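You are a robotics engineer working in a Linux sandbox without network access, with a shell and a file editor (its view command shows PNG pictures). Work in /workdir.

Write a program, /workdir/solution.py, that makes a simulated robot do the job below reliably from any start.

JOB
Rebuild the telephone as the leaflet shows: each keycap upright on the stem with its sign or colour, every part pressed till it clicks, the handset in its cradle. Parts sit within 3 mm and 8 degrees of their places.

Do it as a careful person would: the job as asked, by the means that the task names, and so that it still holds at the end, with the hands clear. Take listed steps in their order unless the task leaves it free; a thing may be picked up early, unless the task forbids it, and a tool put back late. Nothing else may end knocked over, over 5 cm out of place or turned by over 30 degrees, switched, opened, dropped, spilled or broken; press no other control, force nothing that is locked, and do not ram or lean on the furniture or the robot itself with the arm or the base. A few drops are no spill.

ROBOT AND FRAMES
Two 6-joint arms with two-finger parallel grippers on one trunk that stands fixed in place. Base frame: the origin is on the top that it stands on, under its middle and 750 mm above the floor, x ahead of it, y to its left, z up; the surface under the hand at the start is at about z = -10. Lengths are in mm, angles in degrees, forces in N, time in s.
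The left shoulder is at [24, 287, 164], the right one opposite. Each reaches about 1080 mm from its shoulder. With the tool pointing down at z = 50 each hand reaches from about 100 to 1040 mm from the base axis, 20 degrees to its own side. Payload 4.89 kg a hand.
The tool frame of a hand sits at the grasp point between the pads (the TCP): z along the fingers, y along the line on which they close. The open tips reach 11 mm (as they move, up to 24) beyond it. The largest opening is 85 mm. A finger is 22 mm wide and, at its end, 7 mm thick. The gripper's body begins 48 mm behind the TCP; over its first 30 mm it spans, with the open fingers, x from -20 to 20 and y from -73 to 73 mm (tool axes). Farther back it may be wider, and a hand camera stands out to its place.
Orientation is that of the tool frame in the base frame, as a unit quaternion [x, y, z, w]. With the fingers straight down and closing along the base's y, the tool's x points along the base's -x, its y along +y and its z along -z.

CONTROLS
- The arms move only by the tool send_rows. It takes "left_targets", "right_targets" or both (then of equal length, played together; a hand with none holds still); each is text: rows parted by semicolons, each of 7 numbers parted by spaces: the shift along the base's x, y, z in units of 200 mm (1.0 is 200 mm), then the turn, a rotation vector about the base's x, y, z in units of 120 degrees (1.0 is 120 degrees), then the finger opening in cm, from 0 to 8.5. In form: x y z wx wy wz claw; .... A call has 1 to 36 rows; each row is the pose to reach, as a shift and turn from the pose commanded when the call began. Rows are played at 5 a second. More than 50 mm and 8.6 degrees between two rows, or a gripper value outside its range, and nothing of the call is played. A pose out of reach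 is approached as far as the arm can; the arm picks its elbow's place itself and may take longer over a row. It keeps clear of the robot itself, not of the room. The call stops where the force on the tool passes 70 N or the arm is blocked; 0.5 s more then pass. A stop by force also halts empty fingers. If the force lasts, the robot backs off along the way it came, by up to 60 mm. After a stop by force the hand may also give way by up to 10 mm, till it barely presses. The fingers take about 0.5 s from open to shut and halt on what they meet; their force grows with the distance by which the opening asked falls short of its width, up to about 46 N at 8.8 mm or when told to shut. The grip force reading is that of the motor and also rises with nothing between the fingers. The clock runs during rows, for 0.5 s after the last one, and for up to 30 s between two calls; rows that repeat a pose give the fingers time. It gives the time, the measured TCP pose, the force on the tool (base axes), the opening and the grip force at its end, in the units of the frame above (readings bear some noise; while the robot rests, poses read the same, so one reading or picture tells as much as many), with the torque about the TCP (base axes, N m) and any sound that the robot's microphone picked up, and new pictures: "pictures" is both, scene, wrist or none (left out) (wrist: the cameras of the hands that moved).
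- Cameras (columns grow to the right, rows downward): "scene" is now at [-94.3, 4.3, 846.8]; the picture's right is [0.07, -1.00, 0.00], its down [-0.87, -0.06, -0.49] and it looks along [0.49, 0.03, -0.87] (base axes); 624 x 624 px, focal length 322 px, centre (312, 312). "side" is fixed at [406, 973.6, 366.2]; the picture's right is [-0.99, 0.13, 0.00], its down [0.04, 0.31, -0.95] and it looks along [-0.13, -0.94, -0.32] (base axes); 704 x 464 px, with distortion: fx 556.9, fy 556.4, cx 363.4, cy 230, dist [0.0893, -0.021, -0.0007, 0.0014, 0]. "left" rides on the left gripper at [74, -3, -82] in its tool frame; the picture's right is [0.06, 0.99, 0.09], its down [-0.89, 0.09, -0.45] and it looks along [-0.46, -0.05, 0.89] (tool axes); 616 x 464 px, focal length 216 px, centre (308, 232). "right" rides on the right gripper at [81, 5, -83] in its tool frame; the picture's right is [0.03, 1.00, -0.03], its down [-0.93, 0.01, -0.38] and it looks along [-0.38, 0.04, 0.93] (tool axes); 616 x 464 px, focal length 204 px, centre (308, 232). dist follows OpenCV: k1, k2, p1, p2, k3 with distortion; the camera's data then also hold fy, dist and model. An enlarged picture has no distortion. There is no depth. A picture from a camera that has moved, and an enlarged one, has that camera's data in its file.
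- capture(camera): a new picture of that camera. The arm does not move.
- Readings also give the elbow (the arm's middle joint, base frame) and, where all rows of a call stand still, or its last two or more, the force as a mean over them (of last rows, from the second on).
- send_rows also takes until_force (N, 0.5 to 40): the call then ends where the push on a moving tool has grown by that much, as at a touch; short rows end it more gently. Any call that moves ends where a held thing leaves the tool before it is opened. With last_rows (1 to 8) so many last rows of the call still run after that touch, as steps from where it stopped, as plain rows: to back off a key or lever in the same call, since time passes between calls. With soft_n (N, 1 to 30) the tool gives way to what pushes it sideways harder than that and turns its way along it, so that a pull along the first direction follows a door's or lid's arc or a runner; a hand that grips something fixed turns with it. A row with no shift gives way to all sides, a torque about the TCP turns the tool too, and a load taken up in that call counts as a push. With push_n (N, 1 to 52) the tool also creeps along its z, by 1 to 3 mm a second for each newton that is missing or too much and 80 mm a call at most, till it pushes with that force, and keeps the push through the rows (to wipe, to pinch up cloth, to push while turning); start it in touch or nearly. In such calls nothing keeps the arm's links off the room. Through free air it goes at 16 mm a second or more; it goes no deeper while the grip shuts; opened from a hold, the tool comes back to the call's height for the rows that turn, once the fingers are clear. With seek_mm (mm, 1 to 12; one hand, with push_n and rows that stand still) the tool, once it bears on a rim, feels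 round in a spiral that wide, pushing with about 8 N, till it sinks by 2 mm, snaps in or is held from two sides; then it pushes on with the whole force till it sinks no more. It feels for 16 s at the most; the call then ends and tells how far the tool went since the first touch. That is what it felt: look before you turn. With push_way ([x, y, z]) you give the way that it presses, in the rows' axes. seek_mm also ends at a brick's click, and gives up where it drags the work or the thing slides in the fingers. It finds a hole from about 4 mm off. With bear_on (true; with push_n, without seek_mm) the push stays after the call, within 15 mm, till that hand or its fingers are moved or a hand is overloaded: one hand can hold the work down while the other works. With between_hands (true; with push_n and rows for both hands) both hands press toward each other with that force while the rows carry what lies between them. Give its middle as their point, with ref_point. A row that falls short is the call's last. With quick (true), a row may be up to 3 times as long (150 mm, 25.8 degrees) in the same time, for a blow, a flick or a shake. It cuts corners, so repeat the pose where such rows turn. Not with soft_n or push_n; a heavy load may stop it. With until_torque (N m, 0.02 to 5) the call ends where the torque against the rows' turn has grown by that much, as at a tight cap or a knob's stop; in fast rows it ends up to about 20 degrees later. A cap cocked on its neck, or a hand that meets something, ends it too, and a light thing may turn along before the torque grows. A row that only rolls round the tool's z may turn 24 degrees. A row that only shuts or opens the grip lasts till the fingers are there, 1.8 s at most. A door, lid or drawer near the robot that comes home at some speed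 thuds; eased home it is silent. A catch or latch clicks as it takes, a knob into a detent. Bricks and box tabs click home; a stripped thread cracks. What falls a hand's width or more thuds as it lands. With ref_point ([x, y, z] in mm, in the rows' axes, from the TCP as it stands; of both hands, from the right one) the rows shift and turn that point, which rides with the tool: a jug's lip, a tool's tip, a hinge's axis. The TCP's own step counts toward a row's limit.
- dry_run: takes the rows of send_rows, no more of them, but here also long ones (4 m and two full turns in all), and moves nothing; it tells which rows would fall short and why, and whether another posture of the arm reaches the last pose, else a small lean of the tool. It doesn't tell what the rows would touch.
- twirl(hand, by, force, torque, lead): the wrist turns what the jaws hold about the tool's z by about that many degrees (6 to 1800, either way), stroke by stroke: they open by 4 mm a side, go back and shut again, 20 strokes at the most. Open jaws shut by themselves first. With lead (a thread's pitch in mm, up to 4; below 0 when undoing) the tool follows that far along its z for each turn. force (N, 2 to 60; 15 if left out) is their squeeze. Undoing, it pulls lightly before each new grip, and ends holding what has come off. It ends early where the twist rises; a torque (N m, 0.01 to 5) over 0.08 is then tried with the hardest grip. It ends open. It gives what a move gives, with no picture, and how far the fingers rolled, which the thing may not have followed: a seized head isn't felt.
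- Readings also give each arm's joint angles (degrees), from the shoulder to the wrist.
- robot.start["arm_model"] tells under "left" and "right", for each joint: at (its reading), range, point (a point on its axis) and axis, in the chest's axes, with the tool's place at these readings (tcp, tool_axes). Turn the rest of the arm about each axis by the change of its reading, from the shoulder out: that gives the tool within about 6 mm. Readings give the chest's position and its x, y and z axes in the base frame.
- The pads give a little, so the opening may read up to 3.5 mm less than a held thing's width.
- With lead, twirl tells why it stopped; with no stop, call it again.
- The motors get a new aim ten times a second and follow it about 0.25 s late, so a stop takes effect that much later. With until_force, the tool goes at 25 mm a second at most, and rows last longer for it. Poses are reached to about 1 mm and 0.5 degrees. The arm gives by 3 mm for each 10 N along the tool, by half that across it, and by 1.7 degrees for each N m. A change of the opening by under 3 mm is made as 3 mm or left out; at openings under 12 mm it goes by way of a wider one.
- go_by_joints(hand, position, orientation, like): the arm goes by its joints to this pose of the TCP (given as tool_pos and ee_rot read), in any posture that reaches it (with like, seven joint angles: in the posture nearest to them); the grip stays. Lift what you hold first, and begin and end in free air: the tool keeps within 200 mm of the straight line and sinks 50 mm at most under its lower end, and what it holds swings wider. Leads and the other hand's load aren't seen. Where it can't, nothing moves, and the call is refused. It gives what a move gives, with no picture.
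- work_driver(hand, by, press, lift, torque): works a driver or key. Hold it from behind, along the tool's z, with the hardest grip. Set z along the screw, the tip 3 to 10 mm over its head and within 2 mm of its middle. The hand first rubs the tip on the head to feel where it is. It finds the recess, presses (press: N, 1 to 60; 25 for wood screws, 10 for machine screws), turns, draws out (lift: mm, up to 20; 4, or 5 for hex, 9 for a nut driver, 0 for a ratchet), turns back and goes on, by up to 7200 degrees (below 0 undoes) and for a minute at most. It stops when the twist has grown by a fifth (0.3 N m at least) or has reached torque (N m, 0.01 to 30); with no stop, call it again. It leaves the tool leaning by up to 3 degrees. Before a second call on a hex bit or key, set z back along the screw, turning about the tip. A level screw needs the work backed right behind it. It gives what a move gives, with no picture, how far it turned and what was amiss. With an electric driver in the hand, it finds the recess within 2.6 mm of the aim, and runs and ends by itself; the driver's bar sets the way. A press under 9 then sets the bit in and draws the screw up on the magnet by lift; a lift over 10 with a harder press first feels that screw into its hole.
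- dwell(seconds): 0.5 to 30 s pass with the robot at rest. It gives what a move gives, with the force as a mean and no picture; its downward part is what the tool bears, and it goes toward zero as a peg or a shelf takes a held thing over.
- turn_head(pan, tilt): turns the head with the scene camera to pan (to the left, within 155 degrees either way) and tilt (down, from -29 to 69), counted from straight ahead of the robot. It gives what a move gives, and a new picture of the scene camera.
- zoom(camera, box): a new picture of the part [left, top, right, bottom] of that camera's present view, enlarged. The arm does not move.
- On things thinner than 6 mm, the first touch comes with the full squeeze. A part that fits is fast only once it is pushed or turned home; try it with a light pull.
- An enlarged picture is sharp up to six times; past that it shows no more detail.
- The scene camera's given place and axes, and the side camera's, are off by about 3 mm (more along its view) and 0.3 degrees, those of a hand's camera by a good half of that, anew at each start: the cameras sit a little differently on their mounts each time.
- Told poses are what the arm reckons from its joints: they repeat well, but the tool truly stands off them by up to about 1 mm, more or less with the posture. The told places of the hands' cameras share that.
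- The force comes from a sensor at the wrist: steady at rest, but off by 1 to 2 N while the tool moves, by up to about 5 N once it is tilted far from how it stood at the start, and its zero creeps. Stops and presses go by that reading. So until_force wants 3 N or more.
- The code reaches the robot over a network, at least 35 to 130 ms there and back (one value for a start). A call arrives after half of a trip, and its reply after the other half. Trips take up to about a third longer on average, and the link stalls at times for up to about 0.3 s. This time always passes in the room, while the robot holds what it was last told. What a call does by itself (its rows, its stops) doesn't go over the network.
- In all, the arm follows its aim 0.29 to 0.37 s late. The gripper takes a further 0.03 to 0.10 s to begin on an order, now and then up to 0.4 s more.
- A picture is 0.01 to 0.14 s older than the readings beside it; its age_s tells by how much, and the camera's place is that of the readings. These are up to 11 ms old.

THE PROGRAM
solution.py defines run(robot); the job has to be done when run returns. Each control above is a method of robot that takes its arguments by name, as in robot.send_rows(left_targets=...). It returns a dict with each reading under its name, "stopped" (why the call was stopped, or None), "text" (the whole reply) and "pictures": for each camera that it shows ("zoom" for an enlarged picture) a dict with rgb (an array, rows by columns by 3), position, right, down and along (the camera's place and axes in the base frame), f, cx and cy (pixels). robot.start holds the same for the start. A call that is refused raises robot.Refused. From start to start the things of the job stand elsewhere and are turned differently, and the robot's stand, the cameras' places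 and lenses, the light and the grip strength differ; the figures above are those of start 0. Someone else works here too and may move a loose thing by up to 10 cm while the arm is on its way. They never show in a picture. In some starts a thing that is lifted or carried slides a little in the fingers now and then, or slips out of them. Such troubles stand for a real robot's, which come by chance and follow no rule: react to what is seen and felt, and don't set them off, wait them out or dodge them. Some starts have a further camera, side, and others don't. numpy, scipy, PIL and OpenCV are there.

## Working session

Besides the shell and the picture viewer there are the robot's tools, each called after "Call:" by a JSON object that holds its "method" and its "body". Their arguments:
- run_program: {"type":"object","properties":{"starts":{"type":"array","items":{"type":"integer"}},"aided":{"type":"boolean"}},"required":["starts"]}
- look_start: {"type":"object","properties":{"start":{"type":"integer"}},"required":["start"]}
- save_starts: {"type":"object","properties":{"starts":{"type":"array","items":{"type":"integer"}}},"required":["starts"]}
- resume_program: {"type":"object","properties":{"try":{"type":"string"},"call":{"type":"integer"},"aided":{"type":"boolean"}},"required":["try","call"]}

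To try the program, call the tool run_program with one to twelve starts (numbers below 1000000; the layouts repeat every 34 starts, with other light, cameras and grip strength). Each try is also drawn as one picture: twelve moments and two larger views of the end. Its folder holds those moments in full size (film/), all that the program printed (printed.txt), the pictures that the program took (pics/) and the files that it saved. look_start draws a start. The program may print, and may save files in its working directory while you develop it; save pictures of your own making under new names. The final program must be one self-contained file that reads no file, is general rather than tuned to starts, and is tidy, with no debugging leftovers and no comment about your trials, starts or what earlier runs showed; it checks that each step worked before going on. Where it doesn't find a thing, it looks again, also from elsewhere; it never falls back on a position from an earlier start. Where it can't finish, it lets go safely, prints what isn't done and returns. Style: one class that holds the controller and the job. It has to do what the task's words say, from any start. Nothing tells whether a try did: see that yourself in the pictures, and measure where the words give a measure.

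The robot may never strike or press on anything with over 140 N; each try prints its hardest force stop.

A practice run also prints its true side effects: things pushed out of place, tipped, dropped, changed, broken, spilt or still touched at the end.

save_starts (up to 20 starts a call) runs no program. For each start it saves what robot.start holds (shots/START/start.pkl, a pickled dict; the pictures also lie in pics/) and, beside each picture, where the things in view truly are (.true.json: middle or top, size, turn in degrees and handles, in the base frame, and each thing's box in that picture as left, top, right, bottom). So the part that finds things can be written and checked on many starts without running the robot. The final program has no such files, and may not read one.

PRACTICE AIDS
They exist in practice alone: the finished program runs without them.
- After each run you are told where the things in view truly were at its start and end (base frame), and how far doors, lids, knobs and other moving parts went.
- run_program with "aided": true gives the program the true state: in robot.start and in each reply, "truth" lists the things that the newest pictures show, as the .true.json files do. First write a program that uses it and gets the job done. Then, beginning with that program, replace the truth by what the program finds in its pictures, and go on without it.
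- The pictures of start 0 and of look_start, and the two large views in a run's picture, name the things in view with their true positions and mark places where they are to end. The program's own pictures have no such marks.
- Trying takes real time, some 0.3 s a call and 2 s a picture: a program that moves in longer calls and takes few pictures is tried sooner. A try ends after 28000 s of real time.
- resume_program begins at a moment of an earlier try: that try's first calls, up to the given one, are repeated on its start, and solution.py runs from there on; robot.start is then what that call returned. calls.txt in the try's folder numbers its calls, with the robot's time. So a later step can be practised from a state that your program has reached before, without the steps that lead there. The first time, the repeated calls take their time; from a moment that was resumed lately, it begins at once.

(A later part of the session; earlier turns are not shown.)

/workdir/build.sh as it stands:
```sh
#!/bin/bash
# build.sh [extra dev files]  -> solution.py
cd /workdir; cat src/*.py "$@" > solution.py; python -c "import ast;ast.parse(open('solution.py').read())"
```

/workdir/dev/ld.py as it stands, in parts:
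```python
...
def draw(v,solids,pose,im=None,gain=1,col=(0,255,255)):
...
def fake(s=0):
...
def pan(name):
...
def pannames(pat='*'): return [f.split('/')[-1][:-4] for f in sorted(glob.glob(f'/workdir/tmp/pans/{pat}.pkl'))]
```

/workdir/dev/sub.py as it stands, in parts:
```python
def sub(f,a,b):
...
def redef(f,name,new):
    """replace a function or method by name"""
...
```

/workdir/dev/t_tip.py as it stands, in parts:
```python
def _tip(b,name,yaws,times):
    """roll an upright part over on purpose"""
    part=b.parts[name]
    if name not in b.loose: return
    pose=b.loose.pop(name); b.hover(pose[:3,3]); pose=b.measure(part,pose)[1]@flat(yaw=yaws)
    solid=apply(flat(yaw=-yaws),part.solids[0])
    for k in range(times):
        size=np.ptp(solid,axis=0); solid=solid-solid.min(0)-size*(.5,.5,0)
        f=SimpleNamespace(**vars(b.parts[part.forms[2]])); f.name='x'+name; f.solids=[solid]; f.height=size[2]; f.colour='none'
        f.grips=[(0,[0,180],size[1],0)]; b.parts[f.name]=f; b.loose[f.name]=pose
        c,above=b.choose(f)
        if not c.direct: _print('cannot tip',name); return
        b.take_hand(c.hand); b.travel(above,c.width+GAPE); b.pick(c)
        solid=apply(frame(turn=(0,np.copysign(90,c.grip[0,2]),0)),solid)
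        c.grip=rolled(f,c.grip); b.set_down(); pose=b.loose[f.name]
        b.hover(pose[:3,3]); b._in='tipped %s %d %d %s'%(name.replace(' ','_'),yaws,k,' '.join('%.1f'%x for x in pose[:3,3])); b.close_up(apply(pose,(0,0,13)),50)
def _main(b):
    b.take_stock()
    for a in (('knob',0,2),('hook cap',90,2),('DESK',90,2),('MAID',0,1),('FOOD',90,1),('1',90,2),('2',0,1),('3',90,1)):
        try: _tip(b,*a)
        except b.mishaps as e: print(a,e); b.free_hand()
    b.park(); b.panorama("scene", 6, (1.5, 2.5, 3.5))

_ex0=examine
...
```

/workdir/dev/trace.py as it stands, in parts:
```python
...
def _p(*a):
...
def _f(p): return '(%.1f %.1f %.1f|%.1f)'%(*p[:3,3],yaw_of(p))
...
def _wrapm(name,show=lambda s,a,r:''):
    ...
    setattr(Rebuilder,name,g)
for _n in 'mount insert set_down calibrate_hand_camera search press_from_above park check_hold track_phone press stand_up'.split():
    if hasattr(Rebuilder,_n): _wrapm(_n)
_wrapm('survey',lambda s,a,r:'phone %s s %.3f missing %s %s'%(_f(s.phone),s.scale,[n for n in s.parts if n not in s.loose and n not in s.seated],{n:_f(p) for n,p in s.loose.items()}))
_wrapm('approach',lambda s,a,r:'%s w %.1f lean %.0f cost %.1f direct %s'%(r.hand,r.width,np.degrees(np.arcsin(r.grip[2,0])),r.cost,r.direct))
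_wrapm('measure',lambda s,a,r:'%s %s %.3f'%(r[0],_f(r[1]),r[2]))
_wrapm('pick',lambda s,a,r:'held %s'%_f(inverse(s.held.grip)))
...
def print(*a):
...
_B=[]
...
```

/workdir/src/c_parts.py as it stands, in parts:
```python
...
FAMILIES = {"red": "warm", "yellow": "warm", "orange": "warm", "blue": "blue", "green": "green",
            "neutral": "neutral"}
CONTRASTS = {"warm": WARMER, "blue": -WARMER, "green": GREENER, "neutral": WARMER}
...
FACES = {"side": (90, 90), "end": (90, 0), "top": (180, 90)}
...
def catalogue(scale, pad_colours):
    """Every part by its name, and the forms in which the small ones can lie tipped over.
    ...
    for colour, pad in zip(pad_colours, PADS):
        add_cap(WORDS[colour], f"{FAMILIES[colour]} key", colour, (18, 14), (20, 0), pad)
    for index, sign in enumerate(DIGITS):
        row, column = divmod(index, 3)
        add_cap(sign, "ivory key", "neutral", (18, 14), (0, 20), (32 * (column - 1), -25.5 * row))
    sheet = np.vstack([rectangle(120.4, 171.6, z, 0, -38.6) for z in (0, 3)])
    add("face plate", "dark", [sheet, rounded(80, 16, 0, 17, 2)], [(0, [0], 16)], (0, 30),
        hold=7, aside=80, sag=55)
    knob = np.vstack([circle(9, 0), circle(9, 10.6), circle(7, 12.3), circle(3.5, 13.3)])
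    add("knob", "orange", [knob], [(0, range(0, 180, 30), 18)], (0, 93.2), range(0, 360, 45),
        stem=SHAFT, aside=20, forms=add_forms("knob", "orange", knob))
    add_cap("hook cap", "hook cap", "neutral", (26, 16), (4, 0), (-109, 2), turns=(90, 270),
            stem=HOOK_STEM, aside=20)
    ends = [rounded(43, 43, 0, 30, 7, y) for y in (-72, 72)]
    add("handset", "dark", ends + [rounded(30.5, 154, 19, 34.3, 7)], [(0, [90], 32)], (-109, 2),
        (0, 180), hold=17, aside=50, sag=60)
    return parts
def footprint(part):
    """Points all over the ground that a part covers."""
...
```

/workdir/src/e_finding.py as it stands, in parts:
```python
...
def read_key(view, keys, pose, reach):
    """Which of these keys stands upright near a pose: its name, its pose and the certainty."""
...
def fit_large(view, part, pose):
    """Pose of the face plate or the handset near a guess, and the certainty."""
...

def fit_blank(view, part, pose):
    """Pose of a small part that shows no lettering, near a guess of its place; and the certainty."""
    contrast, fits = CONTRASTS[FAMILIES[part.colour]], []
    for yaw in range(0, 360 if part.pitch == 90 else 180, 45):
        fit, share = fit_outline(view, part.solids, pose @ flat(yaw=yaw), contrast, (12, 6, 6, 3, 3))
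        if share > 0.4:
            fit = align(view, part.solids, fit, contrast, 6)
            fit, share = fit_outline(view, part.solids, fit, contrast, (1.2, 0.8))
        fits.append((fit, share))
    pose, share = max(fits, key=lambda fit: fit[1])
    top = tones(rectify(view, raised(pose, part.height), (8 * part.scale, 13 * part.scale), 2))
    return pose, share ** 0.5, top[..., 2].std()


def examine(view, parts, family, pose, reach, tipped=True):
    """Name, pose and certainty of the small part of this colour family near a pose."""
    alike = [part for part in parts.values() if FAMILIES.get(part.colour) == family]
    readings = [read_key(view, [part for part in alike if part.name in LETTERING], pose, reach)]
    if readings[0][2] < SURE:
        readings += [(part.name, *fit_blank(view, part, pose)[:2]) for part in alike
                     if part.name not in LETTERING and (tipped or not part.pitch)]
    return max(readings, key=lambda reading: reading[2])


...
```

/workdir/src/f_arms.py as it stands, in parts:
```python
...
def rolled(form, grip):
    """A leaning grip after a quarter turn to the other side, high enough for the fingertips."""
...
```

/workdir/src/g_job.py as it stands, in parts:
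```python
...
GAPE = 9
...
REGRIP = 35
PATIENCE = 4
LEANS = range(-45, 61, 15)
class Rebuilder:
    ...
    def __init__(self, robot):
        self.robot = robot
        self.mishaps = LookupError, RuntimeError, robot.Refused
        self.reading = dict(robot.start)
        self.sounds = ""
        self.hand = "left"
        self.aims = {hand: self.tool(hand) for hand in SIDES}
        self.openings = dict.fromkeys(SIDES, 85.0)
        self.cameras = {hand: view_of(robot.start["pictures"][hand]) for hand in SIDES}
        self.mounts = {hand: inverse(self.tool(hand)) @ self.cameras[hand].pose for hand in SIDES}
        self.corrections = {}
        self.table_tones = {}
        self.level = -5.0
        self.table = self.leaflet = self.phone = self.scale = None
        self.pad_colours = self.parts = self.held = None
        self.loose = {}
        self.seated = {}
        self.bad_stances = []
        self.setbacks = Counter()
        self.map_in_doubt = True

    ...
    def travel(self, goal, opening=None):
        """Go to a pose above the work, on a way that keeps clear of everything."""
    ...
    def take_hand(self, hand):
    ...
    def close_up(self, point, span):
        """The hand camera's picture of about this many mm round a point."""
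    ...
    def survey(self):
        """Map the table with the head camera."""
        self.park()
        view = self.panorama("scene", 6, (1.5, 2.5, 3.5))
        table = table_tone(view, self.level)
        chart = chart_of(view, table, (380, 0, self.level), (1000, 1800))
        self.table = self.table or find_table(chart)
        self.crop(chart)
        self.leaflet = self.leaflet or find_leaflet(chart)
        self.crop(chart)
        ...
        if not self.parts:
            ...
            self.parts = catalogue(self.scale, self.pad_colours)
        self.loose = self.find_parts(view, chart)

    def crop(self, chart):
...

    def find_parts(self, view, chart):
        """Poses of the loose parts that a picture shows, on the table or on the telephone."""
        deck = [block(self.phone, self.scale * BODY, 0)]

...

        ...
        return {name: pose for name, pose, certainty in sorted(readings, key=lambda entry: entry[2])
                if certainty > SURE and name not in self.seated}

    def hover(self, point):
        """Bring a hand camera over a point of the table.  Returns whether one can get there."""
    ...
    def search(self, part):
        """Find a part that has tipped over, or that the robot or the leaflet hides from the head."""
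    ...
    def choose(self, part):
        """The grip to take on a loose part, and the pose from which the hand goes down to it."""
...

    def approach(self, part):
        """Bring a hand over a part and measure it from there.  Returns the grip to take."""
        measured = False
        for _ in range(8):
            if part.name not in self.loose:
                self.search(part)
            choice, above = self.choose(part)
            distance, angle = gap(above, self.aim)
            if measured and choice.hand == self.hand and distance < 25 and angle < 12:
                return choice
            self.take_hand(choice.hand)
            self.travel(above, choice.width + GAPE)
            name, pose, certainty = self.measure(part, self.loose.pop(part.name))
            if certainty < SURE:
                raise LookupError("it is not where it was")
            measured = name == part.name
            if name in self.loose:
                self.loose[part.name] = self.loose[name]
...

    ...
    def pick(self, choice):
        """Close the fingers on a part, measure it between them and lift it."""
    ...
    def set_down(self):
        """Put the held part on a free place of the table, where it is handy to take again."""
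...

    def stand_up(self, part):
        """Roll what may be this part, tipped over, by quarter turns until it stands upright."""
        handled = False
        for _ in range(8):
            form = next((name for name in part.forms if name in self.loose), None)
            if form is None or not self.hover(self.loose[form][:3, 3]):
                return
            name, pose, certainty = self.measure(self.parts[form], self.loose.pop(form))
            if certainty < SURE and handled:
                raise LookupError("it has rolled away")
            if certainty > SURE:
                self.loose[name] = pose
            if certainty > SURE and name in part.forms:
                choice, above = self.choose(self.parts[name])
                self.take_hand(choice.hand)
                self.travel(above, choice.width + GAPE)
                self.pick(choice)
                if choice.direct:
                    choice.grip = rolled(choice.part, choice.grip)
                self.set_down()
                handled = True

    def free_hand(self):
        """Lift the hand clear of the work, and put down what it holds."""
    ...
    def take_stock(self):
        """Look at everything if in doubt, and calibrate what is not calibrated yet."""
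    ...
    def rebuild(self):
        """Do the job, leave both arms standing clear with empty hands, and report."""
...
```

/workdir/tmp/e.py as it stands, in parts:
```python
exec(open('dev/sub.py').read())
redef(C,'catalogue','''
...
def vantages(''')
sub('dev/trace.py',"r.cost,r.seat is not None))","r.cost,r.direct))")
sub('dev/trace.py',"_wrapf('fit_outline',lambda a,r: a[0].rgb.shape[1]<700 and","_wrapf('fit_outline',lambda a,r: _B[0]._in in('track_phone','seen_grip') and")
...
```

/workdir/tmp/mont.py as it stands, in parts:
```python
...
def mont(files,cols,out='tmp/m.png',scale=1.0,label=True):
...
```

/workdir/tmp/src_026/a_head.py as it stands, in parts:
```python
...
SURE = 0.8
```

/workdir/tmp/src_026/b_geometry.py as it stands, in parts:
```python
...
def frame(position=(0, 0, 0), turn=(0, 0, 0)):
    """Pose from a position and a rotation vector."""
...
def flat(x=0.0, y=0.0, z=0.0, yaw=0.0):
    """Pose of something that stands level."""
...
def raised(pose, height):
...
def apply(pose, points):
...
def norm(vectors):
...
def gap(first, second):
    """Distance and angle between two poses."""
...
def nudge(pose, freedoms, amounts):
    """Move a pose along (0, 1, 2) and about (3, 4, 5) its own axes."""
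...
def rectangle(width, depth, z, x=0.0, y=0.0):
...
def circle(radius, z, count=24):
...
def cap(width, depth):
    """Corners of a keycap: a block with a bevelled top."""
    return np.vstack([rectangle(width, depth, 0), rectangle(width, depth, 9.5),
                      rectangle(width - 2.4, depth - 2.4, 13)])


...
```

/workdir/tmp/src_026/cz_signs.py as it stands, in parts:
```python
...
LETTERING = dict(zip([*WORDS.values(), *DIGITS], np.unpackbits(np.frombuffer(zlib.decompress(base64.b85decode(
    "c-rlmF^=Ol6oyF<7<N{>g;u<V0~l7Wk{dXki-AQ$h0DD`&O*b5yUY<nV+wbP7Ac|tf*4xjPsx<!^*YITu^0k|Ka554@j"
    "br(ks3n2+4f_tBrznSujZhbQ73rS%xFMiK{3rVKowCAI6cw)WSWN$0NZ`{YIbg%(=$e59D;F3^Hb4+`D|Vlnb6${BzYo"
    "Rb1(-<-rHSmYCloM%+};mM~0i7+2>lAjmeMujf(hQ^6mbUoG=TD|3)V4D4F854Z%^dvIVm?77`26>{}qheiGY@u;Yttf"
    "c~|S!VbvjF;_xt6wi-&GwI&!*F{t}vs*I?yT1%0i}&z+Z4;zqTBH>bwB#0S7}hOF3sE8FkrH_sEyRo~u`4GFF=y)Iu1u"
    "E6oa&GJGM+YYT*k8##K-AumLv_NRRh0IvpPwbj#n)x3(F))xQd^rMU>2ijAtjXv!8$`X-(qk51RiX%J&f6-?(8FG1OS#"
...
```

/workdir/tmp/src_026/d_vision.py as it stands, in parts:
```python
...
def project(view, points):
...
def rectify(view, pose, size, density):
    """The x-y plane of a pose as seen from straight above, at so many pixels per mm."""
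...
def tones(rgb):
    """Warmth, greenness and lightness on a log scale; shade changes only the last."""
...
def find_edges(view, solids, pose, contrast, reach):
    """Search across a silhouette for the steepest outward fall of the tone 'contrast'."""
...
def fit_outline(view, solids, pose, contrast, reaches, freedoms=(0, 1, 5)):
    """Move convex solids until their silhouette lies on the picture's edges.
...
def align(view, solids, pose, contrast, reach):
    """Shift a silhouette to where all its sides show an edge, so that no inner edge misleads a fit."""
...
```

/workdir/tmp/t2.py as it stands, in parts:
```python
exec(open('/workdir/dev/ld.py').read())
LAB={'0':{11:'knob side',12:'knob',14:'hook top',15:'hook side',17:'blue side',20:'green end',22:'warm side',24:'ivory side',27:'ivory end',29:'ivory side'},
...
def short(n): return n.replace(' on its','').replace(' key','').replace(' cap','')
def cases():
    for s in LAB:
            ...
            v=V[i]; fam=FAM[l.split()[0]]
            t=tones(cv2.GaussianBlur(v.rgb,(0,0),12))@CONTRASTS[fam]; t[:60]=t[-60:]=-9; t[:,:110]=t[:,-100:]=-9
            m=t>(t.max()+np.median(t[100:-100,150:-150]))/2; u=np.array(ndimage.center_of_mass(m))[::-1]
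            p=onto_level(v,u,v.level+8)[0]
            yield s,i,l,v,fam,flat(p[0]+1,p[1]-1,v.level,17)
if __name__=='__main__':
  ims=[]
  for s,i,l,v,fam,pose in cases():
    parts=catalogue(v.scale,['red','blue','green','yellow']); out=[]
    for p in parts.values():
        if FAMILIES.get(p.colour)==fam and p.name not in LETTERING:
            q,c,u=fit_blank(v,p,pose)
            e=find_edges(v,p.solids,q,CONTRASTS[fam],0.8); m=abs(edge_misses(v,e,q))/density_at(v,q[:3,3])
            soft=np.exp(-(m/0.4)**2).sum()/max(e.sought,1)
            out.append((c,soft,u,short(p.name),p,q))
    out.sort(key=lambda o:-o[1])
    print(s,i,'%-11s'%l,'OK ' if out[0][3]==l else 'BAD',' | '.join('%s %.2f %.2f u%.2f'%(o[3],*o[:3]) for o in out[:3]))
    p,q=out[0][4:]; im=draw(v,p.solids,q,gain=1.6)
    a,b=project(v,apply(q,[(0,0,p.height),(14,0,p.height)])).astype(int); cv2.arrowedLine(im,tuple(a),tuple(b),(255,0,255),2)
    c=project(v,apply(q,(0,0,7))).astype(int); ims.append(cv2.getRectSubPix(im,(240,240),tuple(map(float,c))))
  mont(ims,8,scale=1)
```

View /workdir/tmp/m.png

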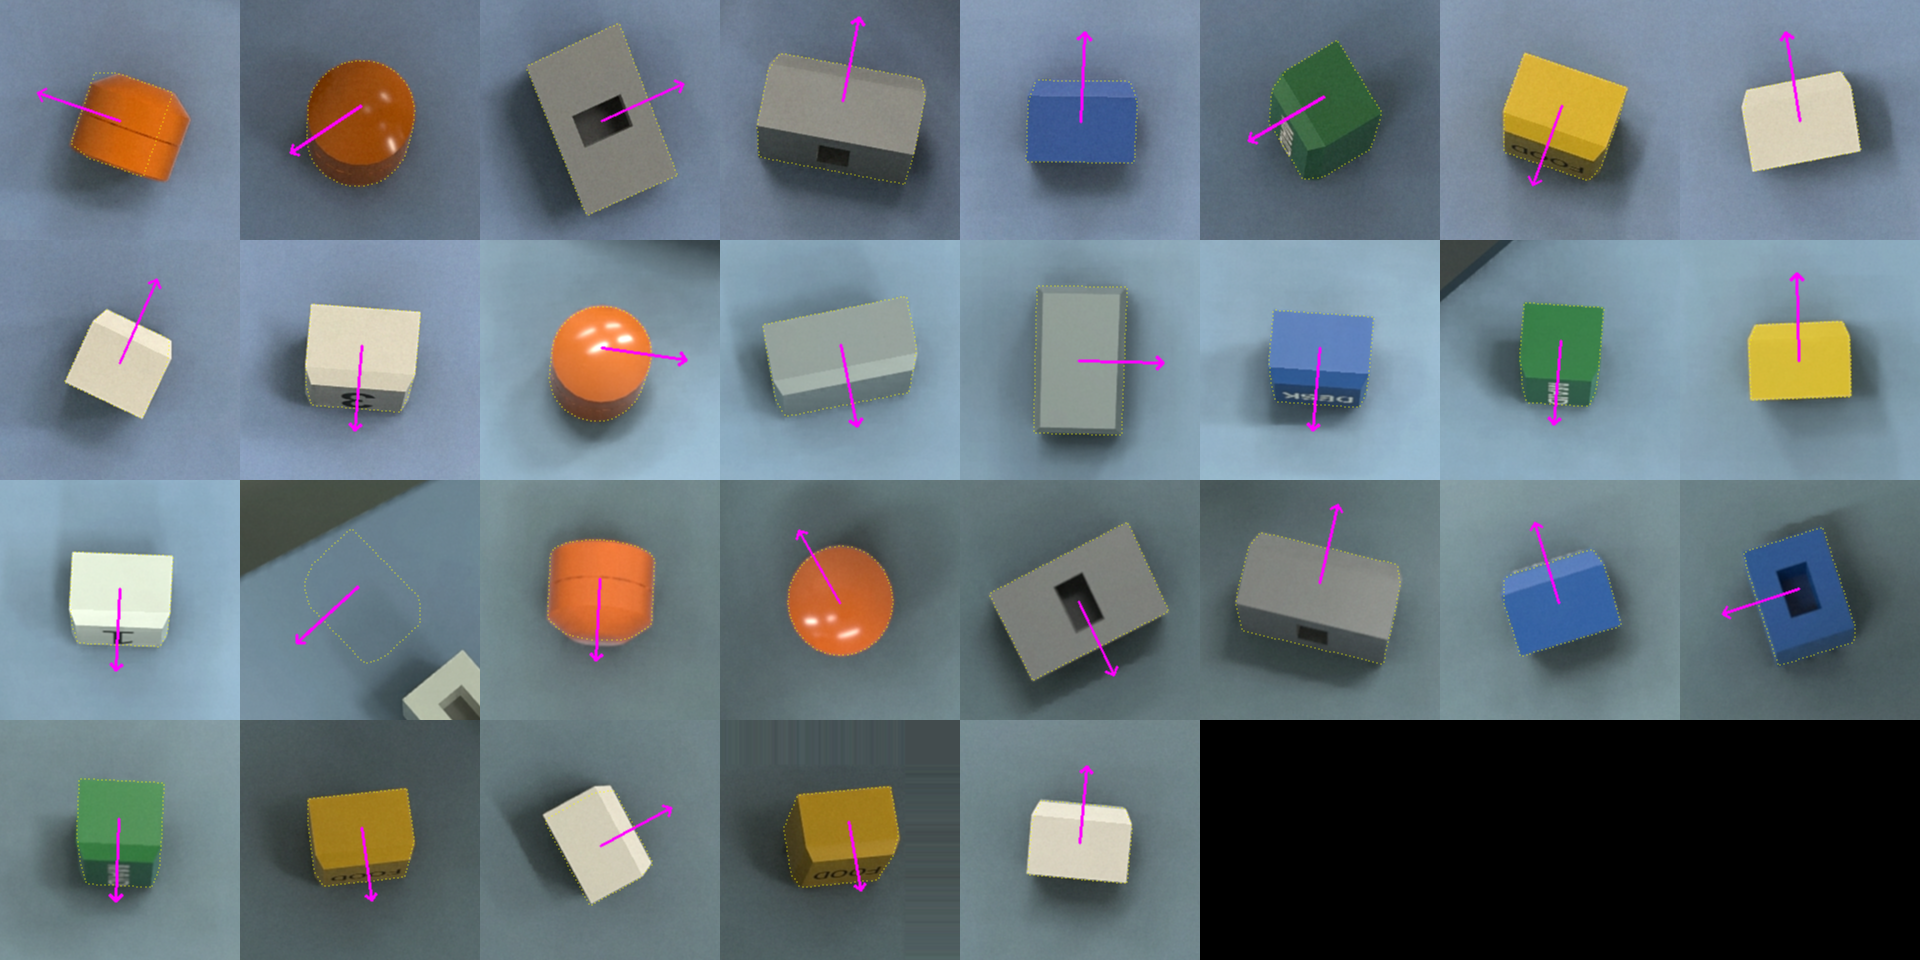

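```bash
cd /workdir && python - <<'EOF'
s=open('tmp/t2.py').read()
s=s.replace("t[:60]=t[-60:]=-9; t[:,:110]=t[:,-100:]=-9","t[:140]=t[-60:]=-9; t[:,:220]=t[:,-130:]=-9").replace("np.median(t[100:-100,150:-150])","np.percentile(t[150:-70,230:-140],20)")
open('tmp/t2.py','w').write(s)
EOF
cat > tmp/t3.py <<'EOF'
__name__='x'; exec(open('/workdir/tmp/t2.py').read())
def capx(x): 
    w,d,h,hb,i=x; return np.vstack([rectangle(w,d,0),rectangle(w,d,hb),rectangle(w-i,d-i,h)])
def knobx(x):
    r,hb,r2,h2,h=x; return np.vstack([circle(r,0),circle(r,hb),circle(r2,h2),circle(3.5,h)])
def form(solid,face):
    if not face: return solid
    pitch,yaw=FACES[face]; p=apply(frame(turn=(0,pitch,0))@flat(yaw=yaw),solid); size=np.ptp(p,axis=0); return p-p.min(0)-size*(.5,.5,0)
C_=list(cases())
for kinds,fn,x0 in ((('ivory',),capx,[18,14,13,9.5,2.4]),(('blue','green','warm'),capx,[18,14,13,9.5,2.4]),(('hook',),capx,[26,16,13,9.5,2.4]),(('knob',),knobx,[9,10.6,7,12.3,13.3])):
    L=[]
    for s,i,l,v,fam,pose in C_:
        if l.split()[0] in kinds:
            parts=catalogue(v.scale,['red','blue','green','yellow']); p,=[p for p in parts.values() if short(p.name)==l]
            q,c,u=fit_blank(v,p,pose); L.append([v,(l.split()+[''])[1],q,CONTRASTS[fam],c])
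    x0=np.array(x0,float); x=x0.copy()
    for reach in (1.5,1,0.6):
        E_=[]
        for c in L:
            v,face,q,con,_=c; so=v.scale*form(fn(x),face)
            c[2],c[4]=fit_outline(v,[so],q,con,(reach,)); E_.append(find_edges(v,[so],c[2],con,reach))
        def res(y):
            out=[0.3*(y[:5]-x0)]
            for k,(c,e) in enumerate(zip(L,E_)):
                v,face,q,con,_=c; px=project(v,apply(nudge(q,(0,1,5),y[5+3*k:8+3*k]),v.scale*form(fn(y[:5]),face)))
                h=px[cv2.convexHull(np.float32(px),returnPoints=False)[:,0]]; sd=np.roll(h,-1,0)-h; n=sd[:,::-1]*(1,-1)/norm(sd)[:,None]
                out.append(((e.pixels[:,None]-h)*n).sum(2).max(1))
            return np.concatenate(out)
        r=least_squares(res,np.r_[x,np.zeros(3*len(L))],loss='cauchy'); x=r.x[:5]
    print(kinds,x,np.percentile(abs(r.fun),[50,90]),[round(float(c[4]),2) for c in L])
EOF
python tmp/t3.py; grep -h "w 1[0-9]\.[0-9]  *$" -m0 /dev/null; grep -A12 "> mount [0-9]" runs/026_start35/log.txt | grep -E "approach|mount" | head -8;  grep -B3 "> seen_grip" runs/026_start35/log.txt | grep "n=2" | awk '{print $(NF-1),$NF}' | tr '\n' ' '; grep calibrate\  runs/026_start35/log.txt
```

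```text
('ivory',) [18.3  14.27 13.26 10.63  2.62] [0.18 0.72] [1.0, 1.0, 1.0, 0.98, 1.0, 0.55, 1.0, 1.0]
('blue', 'green', 'warm') [17.99 13.93 13.07 10.42  2.42] [0.2  0.76] [1.0, 0.94, 0.97, 0.97, 0.93, 1.0, 1.0, 1.0, 0.83, 0.85]
('hook',) [26.14 16.15 13.09 10.34  2.46] [0.23 0.77] [1.0, 0.96, 0.95, 1.0, 0.99, 0.9]
('knob',) [ 8.9  10.94  5.01 13.84 13.93] [0.26 0.9 ] [0.98, 0.95, 0.95, 0.88, 0.96]
  > mount 4
  > approach 4
  < approach left w 16.9 lean -0 cost 2.0 direct True
  > mount 1
  > approach 1
  < approach left w 16.9 lean -0 cost 3.1 direct True
  > mount 3
  > approach 3
w 13.3 w 13.3 w 13.3 w 13.3 w 16.8 w 17.1 w 16.8 w 16.8 w 17.1 w 16.8 w 16.8 w 16.8 w 16.8 w 16.8 w 16.8 w 16.8 w 16.8 w 16.8 w 16.8 w 15.1 w 15.1 w 16.8 w 15.1 w 30.4       calibrate [-0.72  0.52 -0.07] [ 0.03 -0.3   0.05] phone (322.0 -74.2 23.2|-92.9) s 0.9408 level -6.91
      calibrate [-1.07 -1.29 -0.82] [-0.09 -0.23  0.23] phone (322.0 -74.0 23.2|-93.1) s 0.9408 level -6.92
```

```bash
cd /workdir && python - <<'EOF'
exec(open('dev/sub.py').read())
sub(B,"rectangle(width, depth, 9.5)","rectangle(width, depth, 10.4)")
sub(C,"[circle(9, 0), circle(9, 10.6), circle(7, 12.3), circle(3.5, 13.3)]","[circle(9, 0), circle(9, 10.8), circle(5, 13.8)]")
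redef(E,'fit_blank','''
def fit_blank(view, part, pose):
    """Pose of a small part that shows no lettering, near a guess of its place; and the certainty.

    Its upper face has to be plain, or to show the dark socket if it lies on its top.
    """
    contrast, fits = CONTRASTS[FAMILIES[part.colour]], []
    for yaw in range(0, 360 if part.pitch == 90 else 180, 45):
        fit, share = fit_outline(view, part.solids, pose @ flat(yaw=yaw), contrast, (12, 6, 6, 3, 3))
        if share > 0.4:
            fit = align(view, part.solids, fit, contrast, 6)
            fit, share = fit_outline(view, part.solids, fit, contrast, (1.5, 1.1))
        fits.append((fit, share))
    pose, share = max(fits, key=lambda fit: fit[1])
    face = tones(rectify(view, raised(pose, part.height), (11 * part.scale,) * 2, 2))[..., 2]
    darkest, usual = np.percentile(face, (8, 65))
    amiss = 0.4 - (usual - darkest) if part.pitch == 180 else usual - darkest - 0.15
    global DBG; DBG=usual-darkest,share
    return pose, share ** 0.5 - max(amiss, 0) - 0.03 * bool(part.pitch)
''')
sub(E,"fit_blank(view, part, pose)[:2]","fit_blank(view, part, pose)")
s=open('tmp/t2.py').read()
s=s[:s.index("if __name__")]+'''if __name__=='__main__':
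  ims=[]
  for s,i,l,v,fam,pose in cases():
    parts=catalogue(v.scale,['red','blue','green','yellow']); out=[]
    for p in parts.values():
        if FAMILIES.get(p.colour)==fam and p.name not in LETTERING:
            q,c=fit_blank(v,p,pose)
            out.append((c,DBG[0],short(p.name),p,q))
    out.sort(key=lambda o:-o[0]); k=read_key(v,[p for p in parts.values() if p.name in LETTERING and FAMILIES[p.colour]==fam],pose,14)
    print(s,i,'%-11s'%l,'OK ' if out[0][2]==l else 'BAD',' | '.join('%s %.2f u%.2f'%(o[2],*o[:2]) for o in out[:3]),'| key %.2f'%k[2])
    p,q=out[0][3:]; im=draw(v,p.solids,q,gain=1.6)
    a,b=project(v,apply(q,[(0,0,p.height),(14,0,p.height)])).astype(int); cv2.arrowedLine(im,tuple(a),tuple(b),(255,0,255),2)
    c=project(v,apply(q,(0,0,7))).astype(int); ims.append(cv2.getRectSubPix(im,(240,240),tuple(map(float,c))))
  mont(ims,10,scale=.6)
'''
open('tmp/t2.py','w').write(s)
EOF
python tmp/t2.py; nproc
```

```text
0 11 knob side   OK  knob side 0.93 u0.19 | knob end 0.93 u0.19 | warm end 0.84 u0.15 | key 0.30
0 12 knob        OK  knob 0.91 u0.22 | knob top 0.75 u0.20 | knob side 0.69 u0.18 | key 0.35
0 14 hook top    OK  hook top 0.97 u1.58 | ivory top 0.68 u1.56 | hook end 0.09 u0.73 | key 0.72
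0 15 hook side   OK  hook side 0.96 u0.12 | hook 0.74 u0.04 | ivory side 0.68 u0.11 | key 0.55
0 17 blue side   OK  blue side 0.97 u0.04 | blue end 0.83 u0.04 | blue top 0.42 u0.04 | key 0.05
0 20 green end   OK  green end 0.94 u0.05 | green side 0.68 u0.05 | green top 0.31 u0.08 | key 0.30
0 22 warm side   OK  warm side 0.87 u0.24 | warm top 0.74 u0.24 | knob end 0.66 u0.21 | key 0.25
0 24 ivory side  OK  ivory side 0.97 u0.02 | hook end 0.85 u0.02 | ivory end 0.83 u0.02 | key 0.49
0 27 ivory end   OK  ivory end 0.97 u0.02 | hook end 0.80 u0.02 | ivory side 0.68 u0.02 | key 0.49
0 29 ivory side  OK  ivory side 0.97 u0.05 | hook side 0.70 u0.05 | ivory end 0.68 u0.05 | key 0.40
2 11 knob        OK  knob 0.90 u0.20 | knob top 0.74 u0.21 | knob side 0.64 u0.20 | key 0.33
2 13 hook side   OK  hook side 0.94 u0.01 | ivory end 0.72 u0.01 | ivory side 0.69 u0.01 | key 0.60
2 14 hook        OK  hook 1.00 u0.02 | ivory end 0.79 u0.02 | hook side 0.78 u0.02 | key 0.45
2 16 blue side   BAD blue top 0.91 u0.40 | blue side 0.71 u0.40 | blue end 0.37 u0.39 | key 0.20
2 19 green end   OK  green end 0.95 u0.03 | green side 0.67 u0.03 | green top 0.40 u0.05 | key -0.11
2 21 warm side   OK  warm side 0.97 u0.02 | warm end 0.83 u0.02 | knob side 0.82 u0.03 | key 0.29
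2 23 ivory side  OK  ivory side 0.97 u0.01 | hook side 0.75 u0.01 | ivory end 0.67 u0.01 | key 0.53
2 26 ivory top   OK  ivory top 0.97 u1.08 | hook top 0.60 u1.08 | ivory side -0.10 u1.05 | key 0.60
4 11 knob side   OK  knob side 0.91 u0.12 | knob end 0.91 u0.12 | warm side 0.73 u0.10 | key 0.35
4 12 knob        OK  knob 1.00 u0.09 | warm side 0.67 u0.08 | knob top 0.65 u0.08 | key 0.48
4 14 hook top    OK  hook top 0.96 u1.57 | ivory top 0.67 u1.16 | ivory end 0.16 u0.67 | key 0.73
4 15 hook side   OK  hook side 0.91 u0.04 | ivory end 0.78 u0.03 | ivory side 0.70 u0.03 | key 0.54
4 17 blue side   OK  blue side 0.97 u0.03 | blue end 0.83 u0.03 | blue top 0.41 u0.03 | key 0.71
4 18 blue top    OK  blue top 0.97 u1.00 | blue end 0.03 u0.97 | blue side -0.03 u0.98 | key 0.27
4 20 green end   OK  green end 0.75 u0.29 | green top 0.65 u0.32 | green side 0.53 u0.27 | key 0.24
4 22 warm side   OK  warm side 0.90 u0.05 | knob end 0.71 u0.04 | warm end 0.71 u0.05 | key 0.08
4 24 ivory side  BAD hook end 0.84 u0.02 | ivory side 0.83 u0.02 | ivory end 0.83 u0.02 | key 0.44
4 27 ivory end   OK  ivory end 0.97 u0.03 | ivory side 0.67 u0.02 | hook end 0.66 u0.03 | key 0.20
4 29 ivory side  OK  ivory side 0.95 u0.02 | ivory end 0.83 u0.02 | hook side 0.76 u0.02 | key 0.30
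2
```

View /workdir/tmp/m.png

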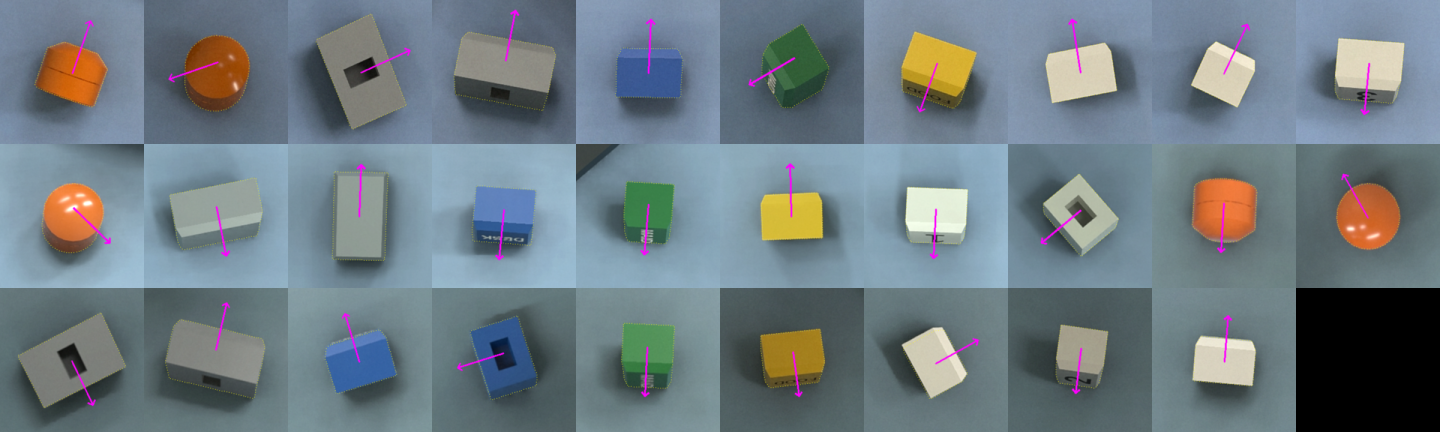

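```bash
cd /workdir && python - <<'EOF'
exec(open('dev/sub.py').read())
sub(E,"else 180, 45):","else 180, 30):")
sub(E,"(11 * part.scale,) * 2, 2)","(7 * part.scale, 12 * part.scale), 2)")
sub(E,"0.4 - (usual - darkest) if part.pitch == 180 else usual - darkest - 0.15","0.5 - (usual - darkest) if part.pitch == 180 else usual - darkest - 0.2")
EOF
python tmp/t2.py | cut -c1-90 | awk '$0~/BAD/ || $0~/knob/ || /4 24/'; cat > tmp/t4.py <<'EOF'
exec(open('/workdir/dev/ld.py').read())
_ex=examine
def examine(view,parts,family,pose,reach,tipped=True):
    r=_ex(view,parts,family,pose,reach,tipped)
    if r[0] not in LETTERING and r[2]>0.68: R.append((r[0],r[2],tipped,r[1][:2,3]))
    return r
def short(n): return n.replace(' on its','').replace(' key','').replace(' cap','')
for n in pannames(sys.argv[1])[int(sys.argv[2])::2]:
    v=pan(n); b=fake(0); b.park=lambda:0; b.panorama=lambda *a:v; R=[]; t=time.time()
    try: b.survey()
    except LookupError as e: print(n,e); continue
    print(n[1:].replace('start',''),[k for k,p in b.parts.items() if k not in b.loose and not p.pitch] or '',', '.join('%s%s %.2f%s'%(short(a),'' if c else '^',s,'' if a in('knob','hook cap') else '(%d %d)'%tuple(p)) for a,s,c,p in sorted(R,key=lambda r:-r[1])),'%.0fs'%(time.time()-t))
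EOF
export OMP_NUM_THREADS=1; (python tmp/t4.py '*_0' 0 > tmp/o0 &  python tmp/t4.py '*_0' 1 > tmp/o1; wait; cat tmp/o0 tmp/o1); python tmp/t4.py '027*' 1
```

```text
0 11 knob side   OK  knob side 0.95 u0.22 | knob end 0.95 u0.22 | warm end 0.84 u0.14 | ke
0 12 knob        OK  knob 0.97 u0.18 | knob side 0.72 u0.22 | knob end 0.72 u0.20 | key 0.
0 22 warm side   OK  warm side 0.96 u0.04 | knob side 0.72 u0.04 | knob end 0.71 u0.04 | k
2 11 knob        OK  knob 0.90 u0.25 | knob side 0.68 u0.13 | knob end 0.68 u0.13 | key 0.
2 21 warm side   OK  warm side 0.97 u0.02 | warm end 0.83 u0.02 | knob side 0.82 u0.02 | k
4 11 knob side   OK  knob side 0.91 u0.14 | knob end 0.91 u0.14 | warm side 0.73 u0.12 | k
4 12 knob        OK  knob 1.00 u0.08 | warm side 0.67 u0.08 | knob side 0.63 u0.11 | key 0
4 22 warm side   OK  warm side 0.90 u0.04 | knob end 0.71 u0.04 | warm end 0.71 u0.04 | ke
4 24 ivory side  BAD hook end 0.84 u0.02 | ivory side 0.83 u0.01 | ivory end 0.83 u0.01 | 
06_0_0  knob 1.00, hook 1.00 10s
08_11_0  knob 1.00, hook 1.00 8s
08_16_0  knob 1.00, hook 0.90, hook^ 0.71 8s
08_1_0  knob 1.00, hook 1.00, hook 0.70 11s
08_3_0  knob 1.00, hook 1.00 8s
08_6_0  hook 1.00, knob 0.96 9s
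20_3_0  knob 1.00, hook 1.00 8s
20_5_0  knob 1.00, hook 1.00 7s
20_7_0  knob 1.00, hook 0.96, hook side 0.71(320 -463) 14s
21_10_0 ['HELP', '9'] knob 1.00, hook 1.00, hook^ 0.74, ivory top 0.73(80 27), hook side 0.72(17 -598) 15s
21_12_0  knob 1.00, hook 0.91, hook^ 0.74 9s
21_14_0  hook 1.00, knob 0.98, hook^ 0.82, hook^ 0.76, hook^ 0.76, hook^ 0.76, hook side 0.70(-3 -44), hook 0.69, hook^ 0.69 15s
21_16_0  knob 1.00, hook 0.95 9s
22_17_0 ['DESK'] knob 1.00, hook 0.82 11s
22_19_0  knob 1.00, hook 1.00 8s
22_4_0  hook 1.00, knob 0.96, hook side 0.73(27 -597) 9s
22_7_0  knob 1.00, hook 0.95, hook side 0.71(320 -462) 13s
26_34_0  knob 1.00, hook 1.00 8s
26_36_0 ['knob'] hook 1.00, knob side 0.97(88 61) 8s
26_38_0  hook 1.00, knob 0.92, hook 0.74 10s
26_47_0 ['FOOD'] hook 1.00, knob 0.98, hook 0.71 14s
27_0_0  knob 1.00, hook 1.00, hook top 0.78(-125 402), ivory end 0.69(-85 46) 13s
27_4_0  hook 0.98, knob 0.94, hook side 0.77(27 -597) 9s
06_10_0 ['HELP', '9'] hook 1.00, knob 0.98, ivory top 0.74(80 27), hook side 0.72(16 -597) 14s
08_12_0 ['hook cap'] knob 1.00, hook side 0.93(126 81) 8s
08_18_0  hook 1.00, knob 0.98, hook 0.71 11s
08_2_0  hook 1.00, knob 0.94 9s
08_4_0  hook 1.00, knob 0.94, hook side 0.75(28 -597) 9s
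08_8_0  knob 1.00, hook 0.88, hook side 0.72(33 -600) 10s
20_4_0  hook 1.00, knob 0.94, hook side 0.82(28 -597) 9s
20_6_0  hook 1.00, knob 0.96 7s
20_8_0 ['hook cap'] knob 1.00, ivory end 0.84(90 -49), hook side 0.76(31 -595) 10s
21_11_0  knob 1.00, hook 1.00 9s
21_13_0 ['FOOD'] hook 1.00, knob 0.96, knob side 0.70(93 -4) 14s
21_15_0  hook 1.00, knob 0.98, hook side 0.75(23 -598) 9s
21_9_0  knob 1.00, hook 1.00, hook side 0.70(18 -583) 10s
22_18_0  hook 0.98, knob 0.98, hook side 0.69(27 -598) 14s
22_3_0  knob 1.00, hook 1.00 8s
22_6_0  hook 1.00, knob 0.96 7s
22_8_0  knob 1.00, hook 0.85, hook side 0.74(31 -600) 10s
26_35_0  hook 1.00, knob 0.98 9s
26_37_0  hook 1.00, knob 0.96 8s
26_45_0  knob 1.00, hook 0.96 11s
26_50_0  knob 1.00, hook 0.93, hook^ 0.73 11s
27_2_0 ['knob'] hook 0.96, knob side 0.94(83 72) 10s
27_0_1 ['MAID', 'FOOD', '2', '3', 'hook cap'] knob 0.98, warm side 0.97(340 385), ivory end 0.97(521 413), ivory side 0.97(133 -178), hook side 0.97(307 -27), green end 0.95(580 -328), hook top 0.78(-124 399), ivory end 0.69(-85 46) 18s
27_2_1 ['MAID', 'FOOD', '2'] knob 1.00, hook 1.00, warm side 0.97(285 -144), green end 0.97(137 -295), ivory top 0.97(586 -461), ivory side 0.70(452 -200) 16s
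27_4_1 ['DESK', 'MAID', 'FOOD', '2', '3', 'hook cap'] knob 0.98, warm side 0.97(202 -480), blue top 0.97(595 -537), ivory side 0.97(476 -240), hook side 0.97(200 -299), ivory side 0.97(265 -483), green end 0.94(170 152), hook side 0.75(28 -597) 16s
```

```bash
cd /workdir && cat > tmp/t5.py <<'EOF'
exec(open('/workdir/dev/ld.py').read())
_ex=examine
def examine(view,parts,family,pose,reach,tipped=True):
    r=_ex(view,parts,family,pose,reach,tipped)
    if family=='blue' or r[0]=='hook cap' and r[2]>.75:
        print(r[0],r[2],pose[:3,3],r[1][:3,3]); ims.append(cv2.resize(cv2.getRectSubPix(draw(view,parts[r[0]].solids,r[1]),(100,100),tuple(map(float,project(view,r[1][:3,3])))),None,fx=4,fy=4))
    return r
ims=[]
v=pan('022_start17_0'); b=fake(0); b.park=lambda:0; b.panorama=lambda *a:v; b.survey(); print(b.scale,v.scale); mont(ims,4,scale=1)
EOF
python tmp/t5.py; grep -m1 "< survey" runs/022_start17/log.txt | cut -c1-100
```

```text
hook cap 0.823754471047914 [ 60.57 286.08  -5.  ] [ 60.29 285.    -5.  ]
0.944103531673802 0.9486
  < survey phone (303.6 -111.6 27.0|-97.8) s 0.944 missing ['DESK'] {'face plate': '(347.6 -436.6 -5
```

View /workdir/tmp/m.png

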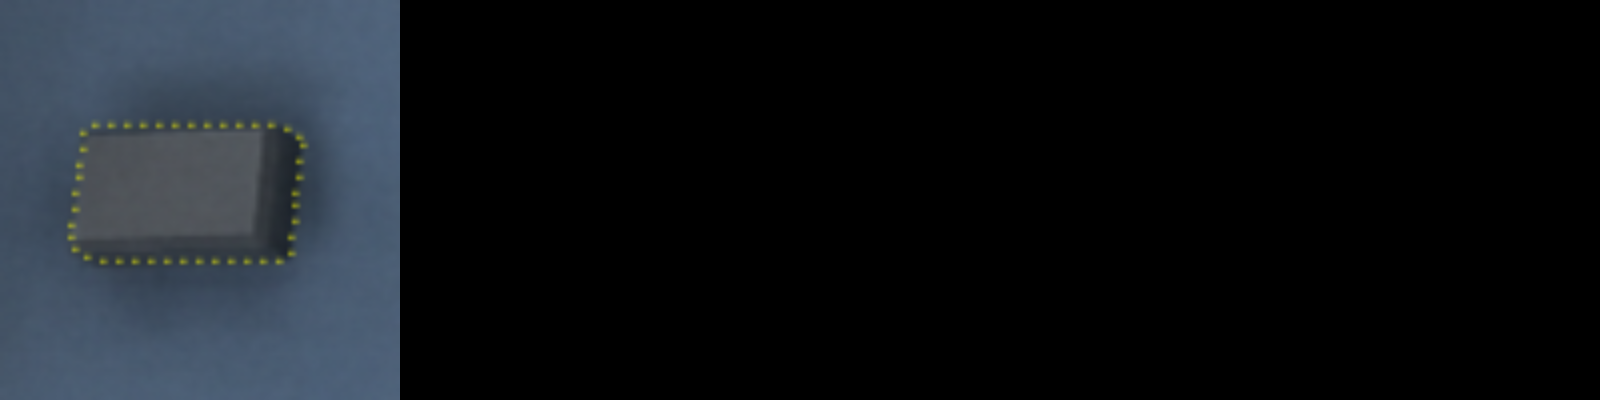

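```bash
cd /workdir && python - <<'EOF'
exec(open('dev/sub.py').read())
sub(E,"    global DBG; DBG=usual-darkest,share\n","")
redef(G,'measure','''
    def measure(self, part):
        """Look closely where a part should be and correct the map.  Returns what lies there."""
        guess = self.loose.pop(part.name)
        view = self.close_up(apply(guess, (0, 0, part.height)), 1.2 * np.ptp(footprint(part)) + 28)
        if part.colour == "dark":
            name, pose, certainty = part.name, *fit_large(view, part, guess)
        else:
            name, pose, certainty = examine(view, self.parts, FAMILIES[part.colour], guess, 14)
        if certainty < SURE:
            self.mirages.append((part.name, guess))
            return None
        if name in self.loose and {name, part.name} <= set(LETTERING):
            self.loose[part.name] = self.loose[name]
        self.loose[name] = pose
        return name
''')
redef(G,'approach','''
    def approach(self, part):
        """Bring a hand over a part and measure it from there.  Returns the grip to take."""
        seen = None
        for _ in range(8):
            if part.name not in self.loose:
                self.search(part)
            choice, above = self.choose(part)
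            distance, angle = gap(above, self.aim)
            if seen == part.name and choice.hand == self.hand and distance < 25 and angle < 12:
                return choice
            self.take_hand(choice.hand)
            self.travel(above, choice.width + GAPE)
            if not (seen := self.measure(part)):
                raise LookupError("it is not where it was")
        raise LookupError("it cannot be made out")
''')
redef(G,'stand_up','''
    def stand_up(self, part):
        """Roll what may be this part, tipped over, by quarter turns until it stands upright."""
        handled = False
        for _ in range(8):
            form = next((name for name in reversed(self.loose) if name in part.forms), None)
            if part.name in self.loose or not form or not self.hover(self.loose[form][:3, 3]):
                return
            seen = self.measure(self.parts[form])
            if handled and not seen:
                raise LookupError("it has rolled away")
            if seen in part.forms:
                choice, above = self.choose(self.parts[seen])
                self.take_hand(choice.hand)
                self.travel(above, choice.width + GAPE)
                self.pick(choice)
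                if choice.direct:
                    choice.grip = rolled(choice.part, choice.grip)
                self.set_down()
                handled = True
''')
sub(G,"        self.bad_stances = []\n","        self.mirages = []\n        self.bad_stances = []\n")
sub(G,"        self.loose = self.find_parts(view, chart)\n","        self.loose = self.find_parts(view, chart, self.mirages)\n")
sub(G,'''    def find_parts(self, view, chart):
        """Poses of the loose parts that a picture shows, on the table or on the telephone."""''','''    def find_parts(self, view, chart, refuted=()):
        """Poses of the loose parts that a picture shows, on the table or on the telephone."""''')
sub(G,'''                if certainty > SURE and name not in self.seated}''','''                if certainty > SURE and name not in self.seated
                and not any(name == other and gap(pose, place)[0] < 6 for other, place in refuted)}''')
sub(G,"PATIENCE = 4","PATIENCE = 8")
sub('dev/trace.py',"_wrapm('measure',lambda s,a,r:'%s %s %.3f'%(r[0],_f(r[1]),r[2]))","_wrapm('measure')\n_wrapf('examine',lambda a,r: _B[0]._in=='measure' and '%s %s %.3f'%(r[0],_f(r[1]),r[2]))\n_wrapf('fit_large',lambda a,r: _B[0]._in=='measure' and '%s %.3f'%(_f(r[0]),r[1]))")
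sub('dev/trace.py',"if n not in s.loose and n not in s.seated]","if n not in s.loose and n not in s.seated and not s.parts[n].pitch]")
s=open('dev/t_tip.py').read()
s=s[:s.index("def _main")].replace("pose=b.loose.pop(name); b.hover(pose[:3,3]); pose=b.measure(part,pose)[1]@flat(yaw=yaws)","b.hover(b.loose[name][:3,3]); b.measure(part); pose=b.loose.pop(name)@flat(yaw=yaws)")+'''def _main(b):
    b.take_stock()
    for a in (('knob',0,1),('hook cap',90,1),('DESK',90,2),('MAID',0,1),('FOOD',90,1),('2',0,1),('7',90,1)):
        try: _tip(b,*a)
        except b.mishaps as e: print(a,e); b.free_hand()
    b.map_in_doubt=True; _p('!!! tipping done'); b.rebuild()
'''
open('dev/t_tip.py','w').write(s)
EOF
./build.sh dev/trace.py dev/t_tip.py
```

```text
(no output)
```

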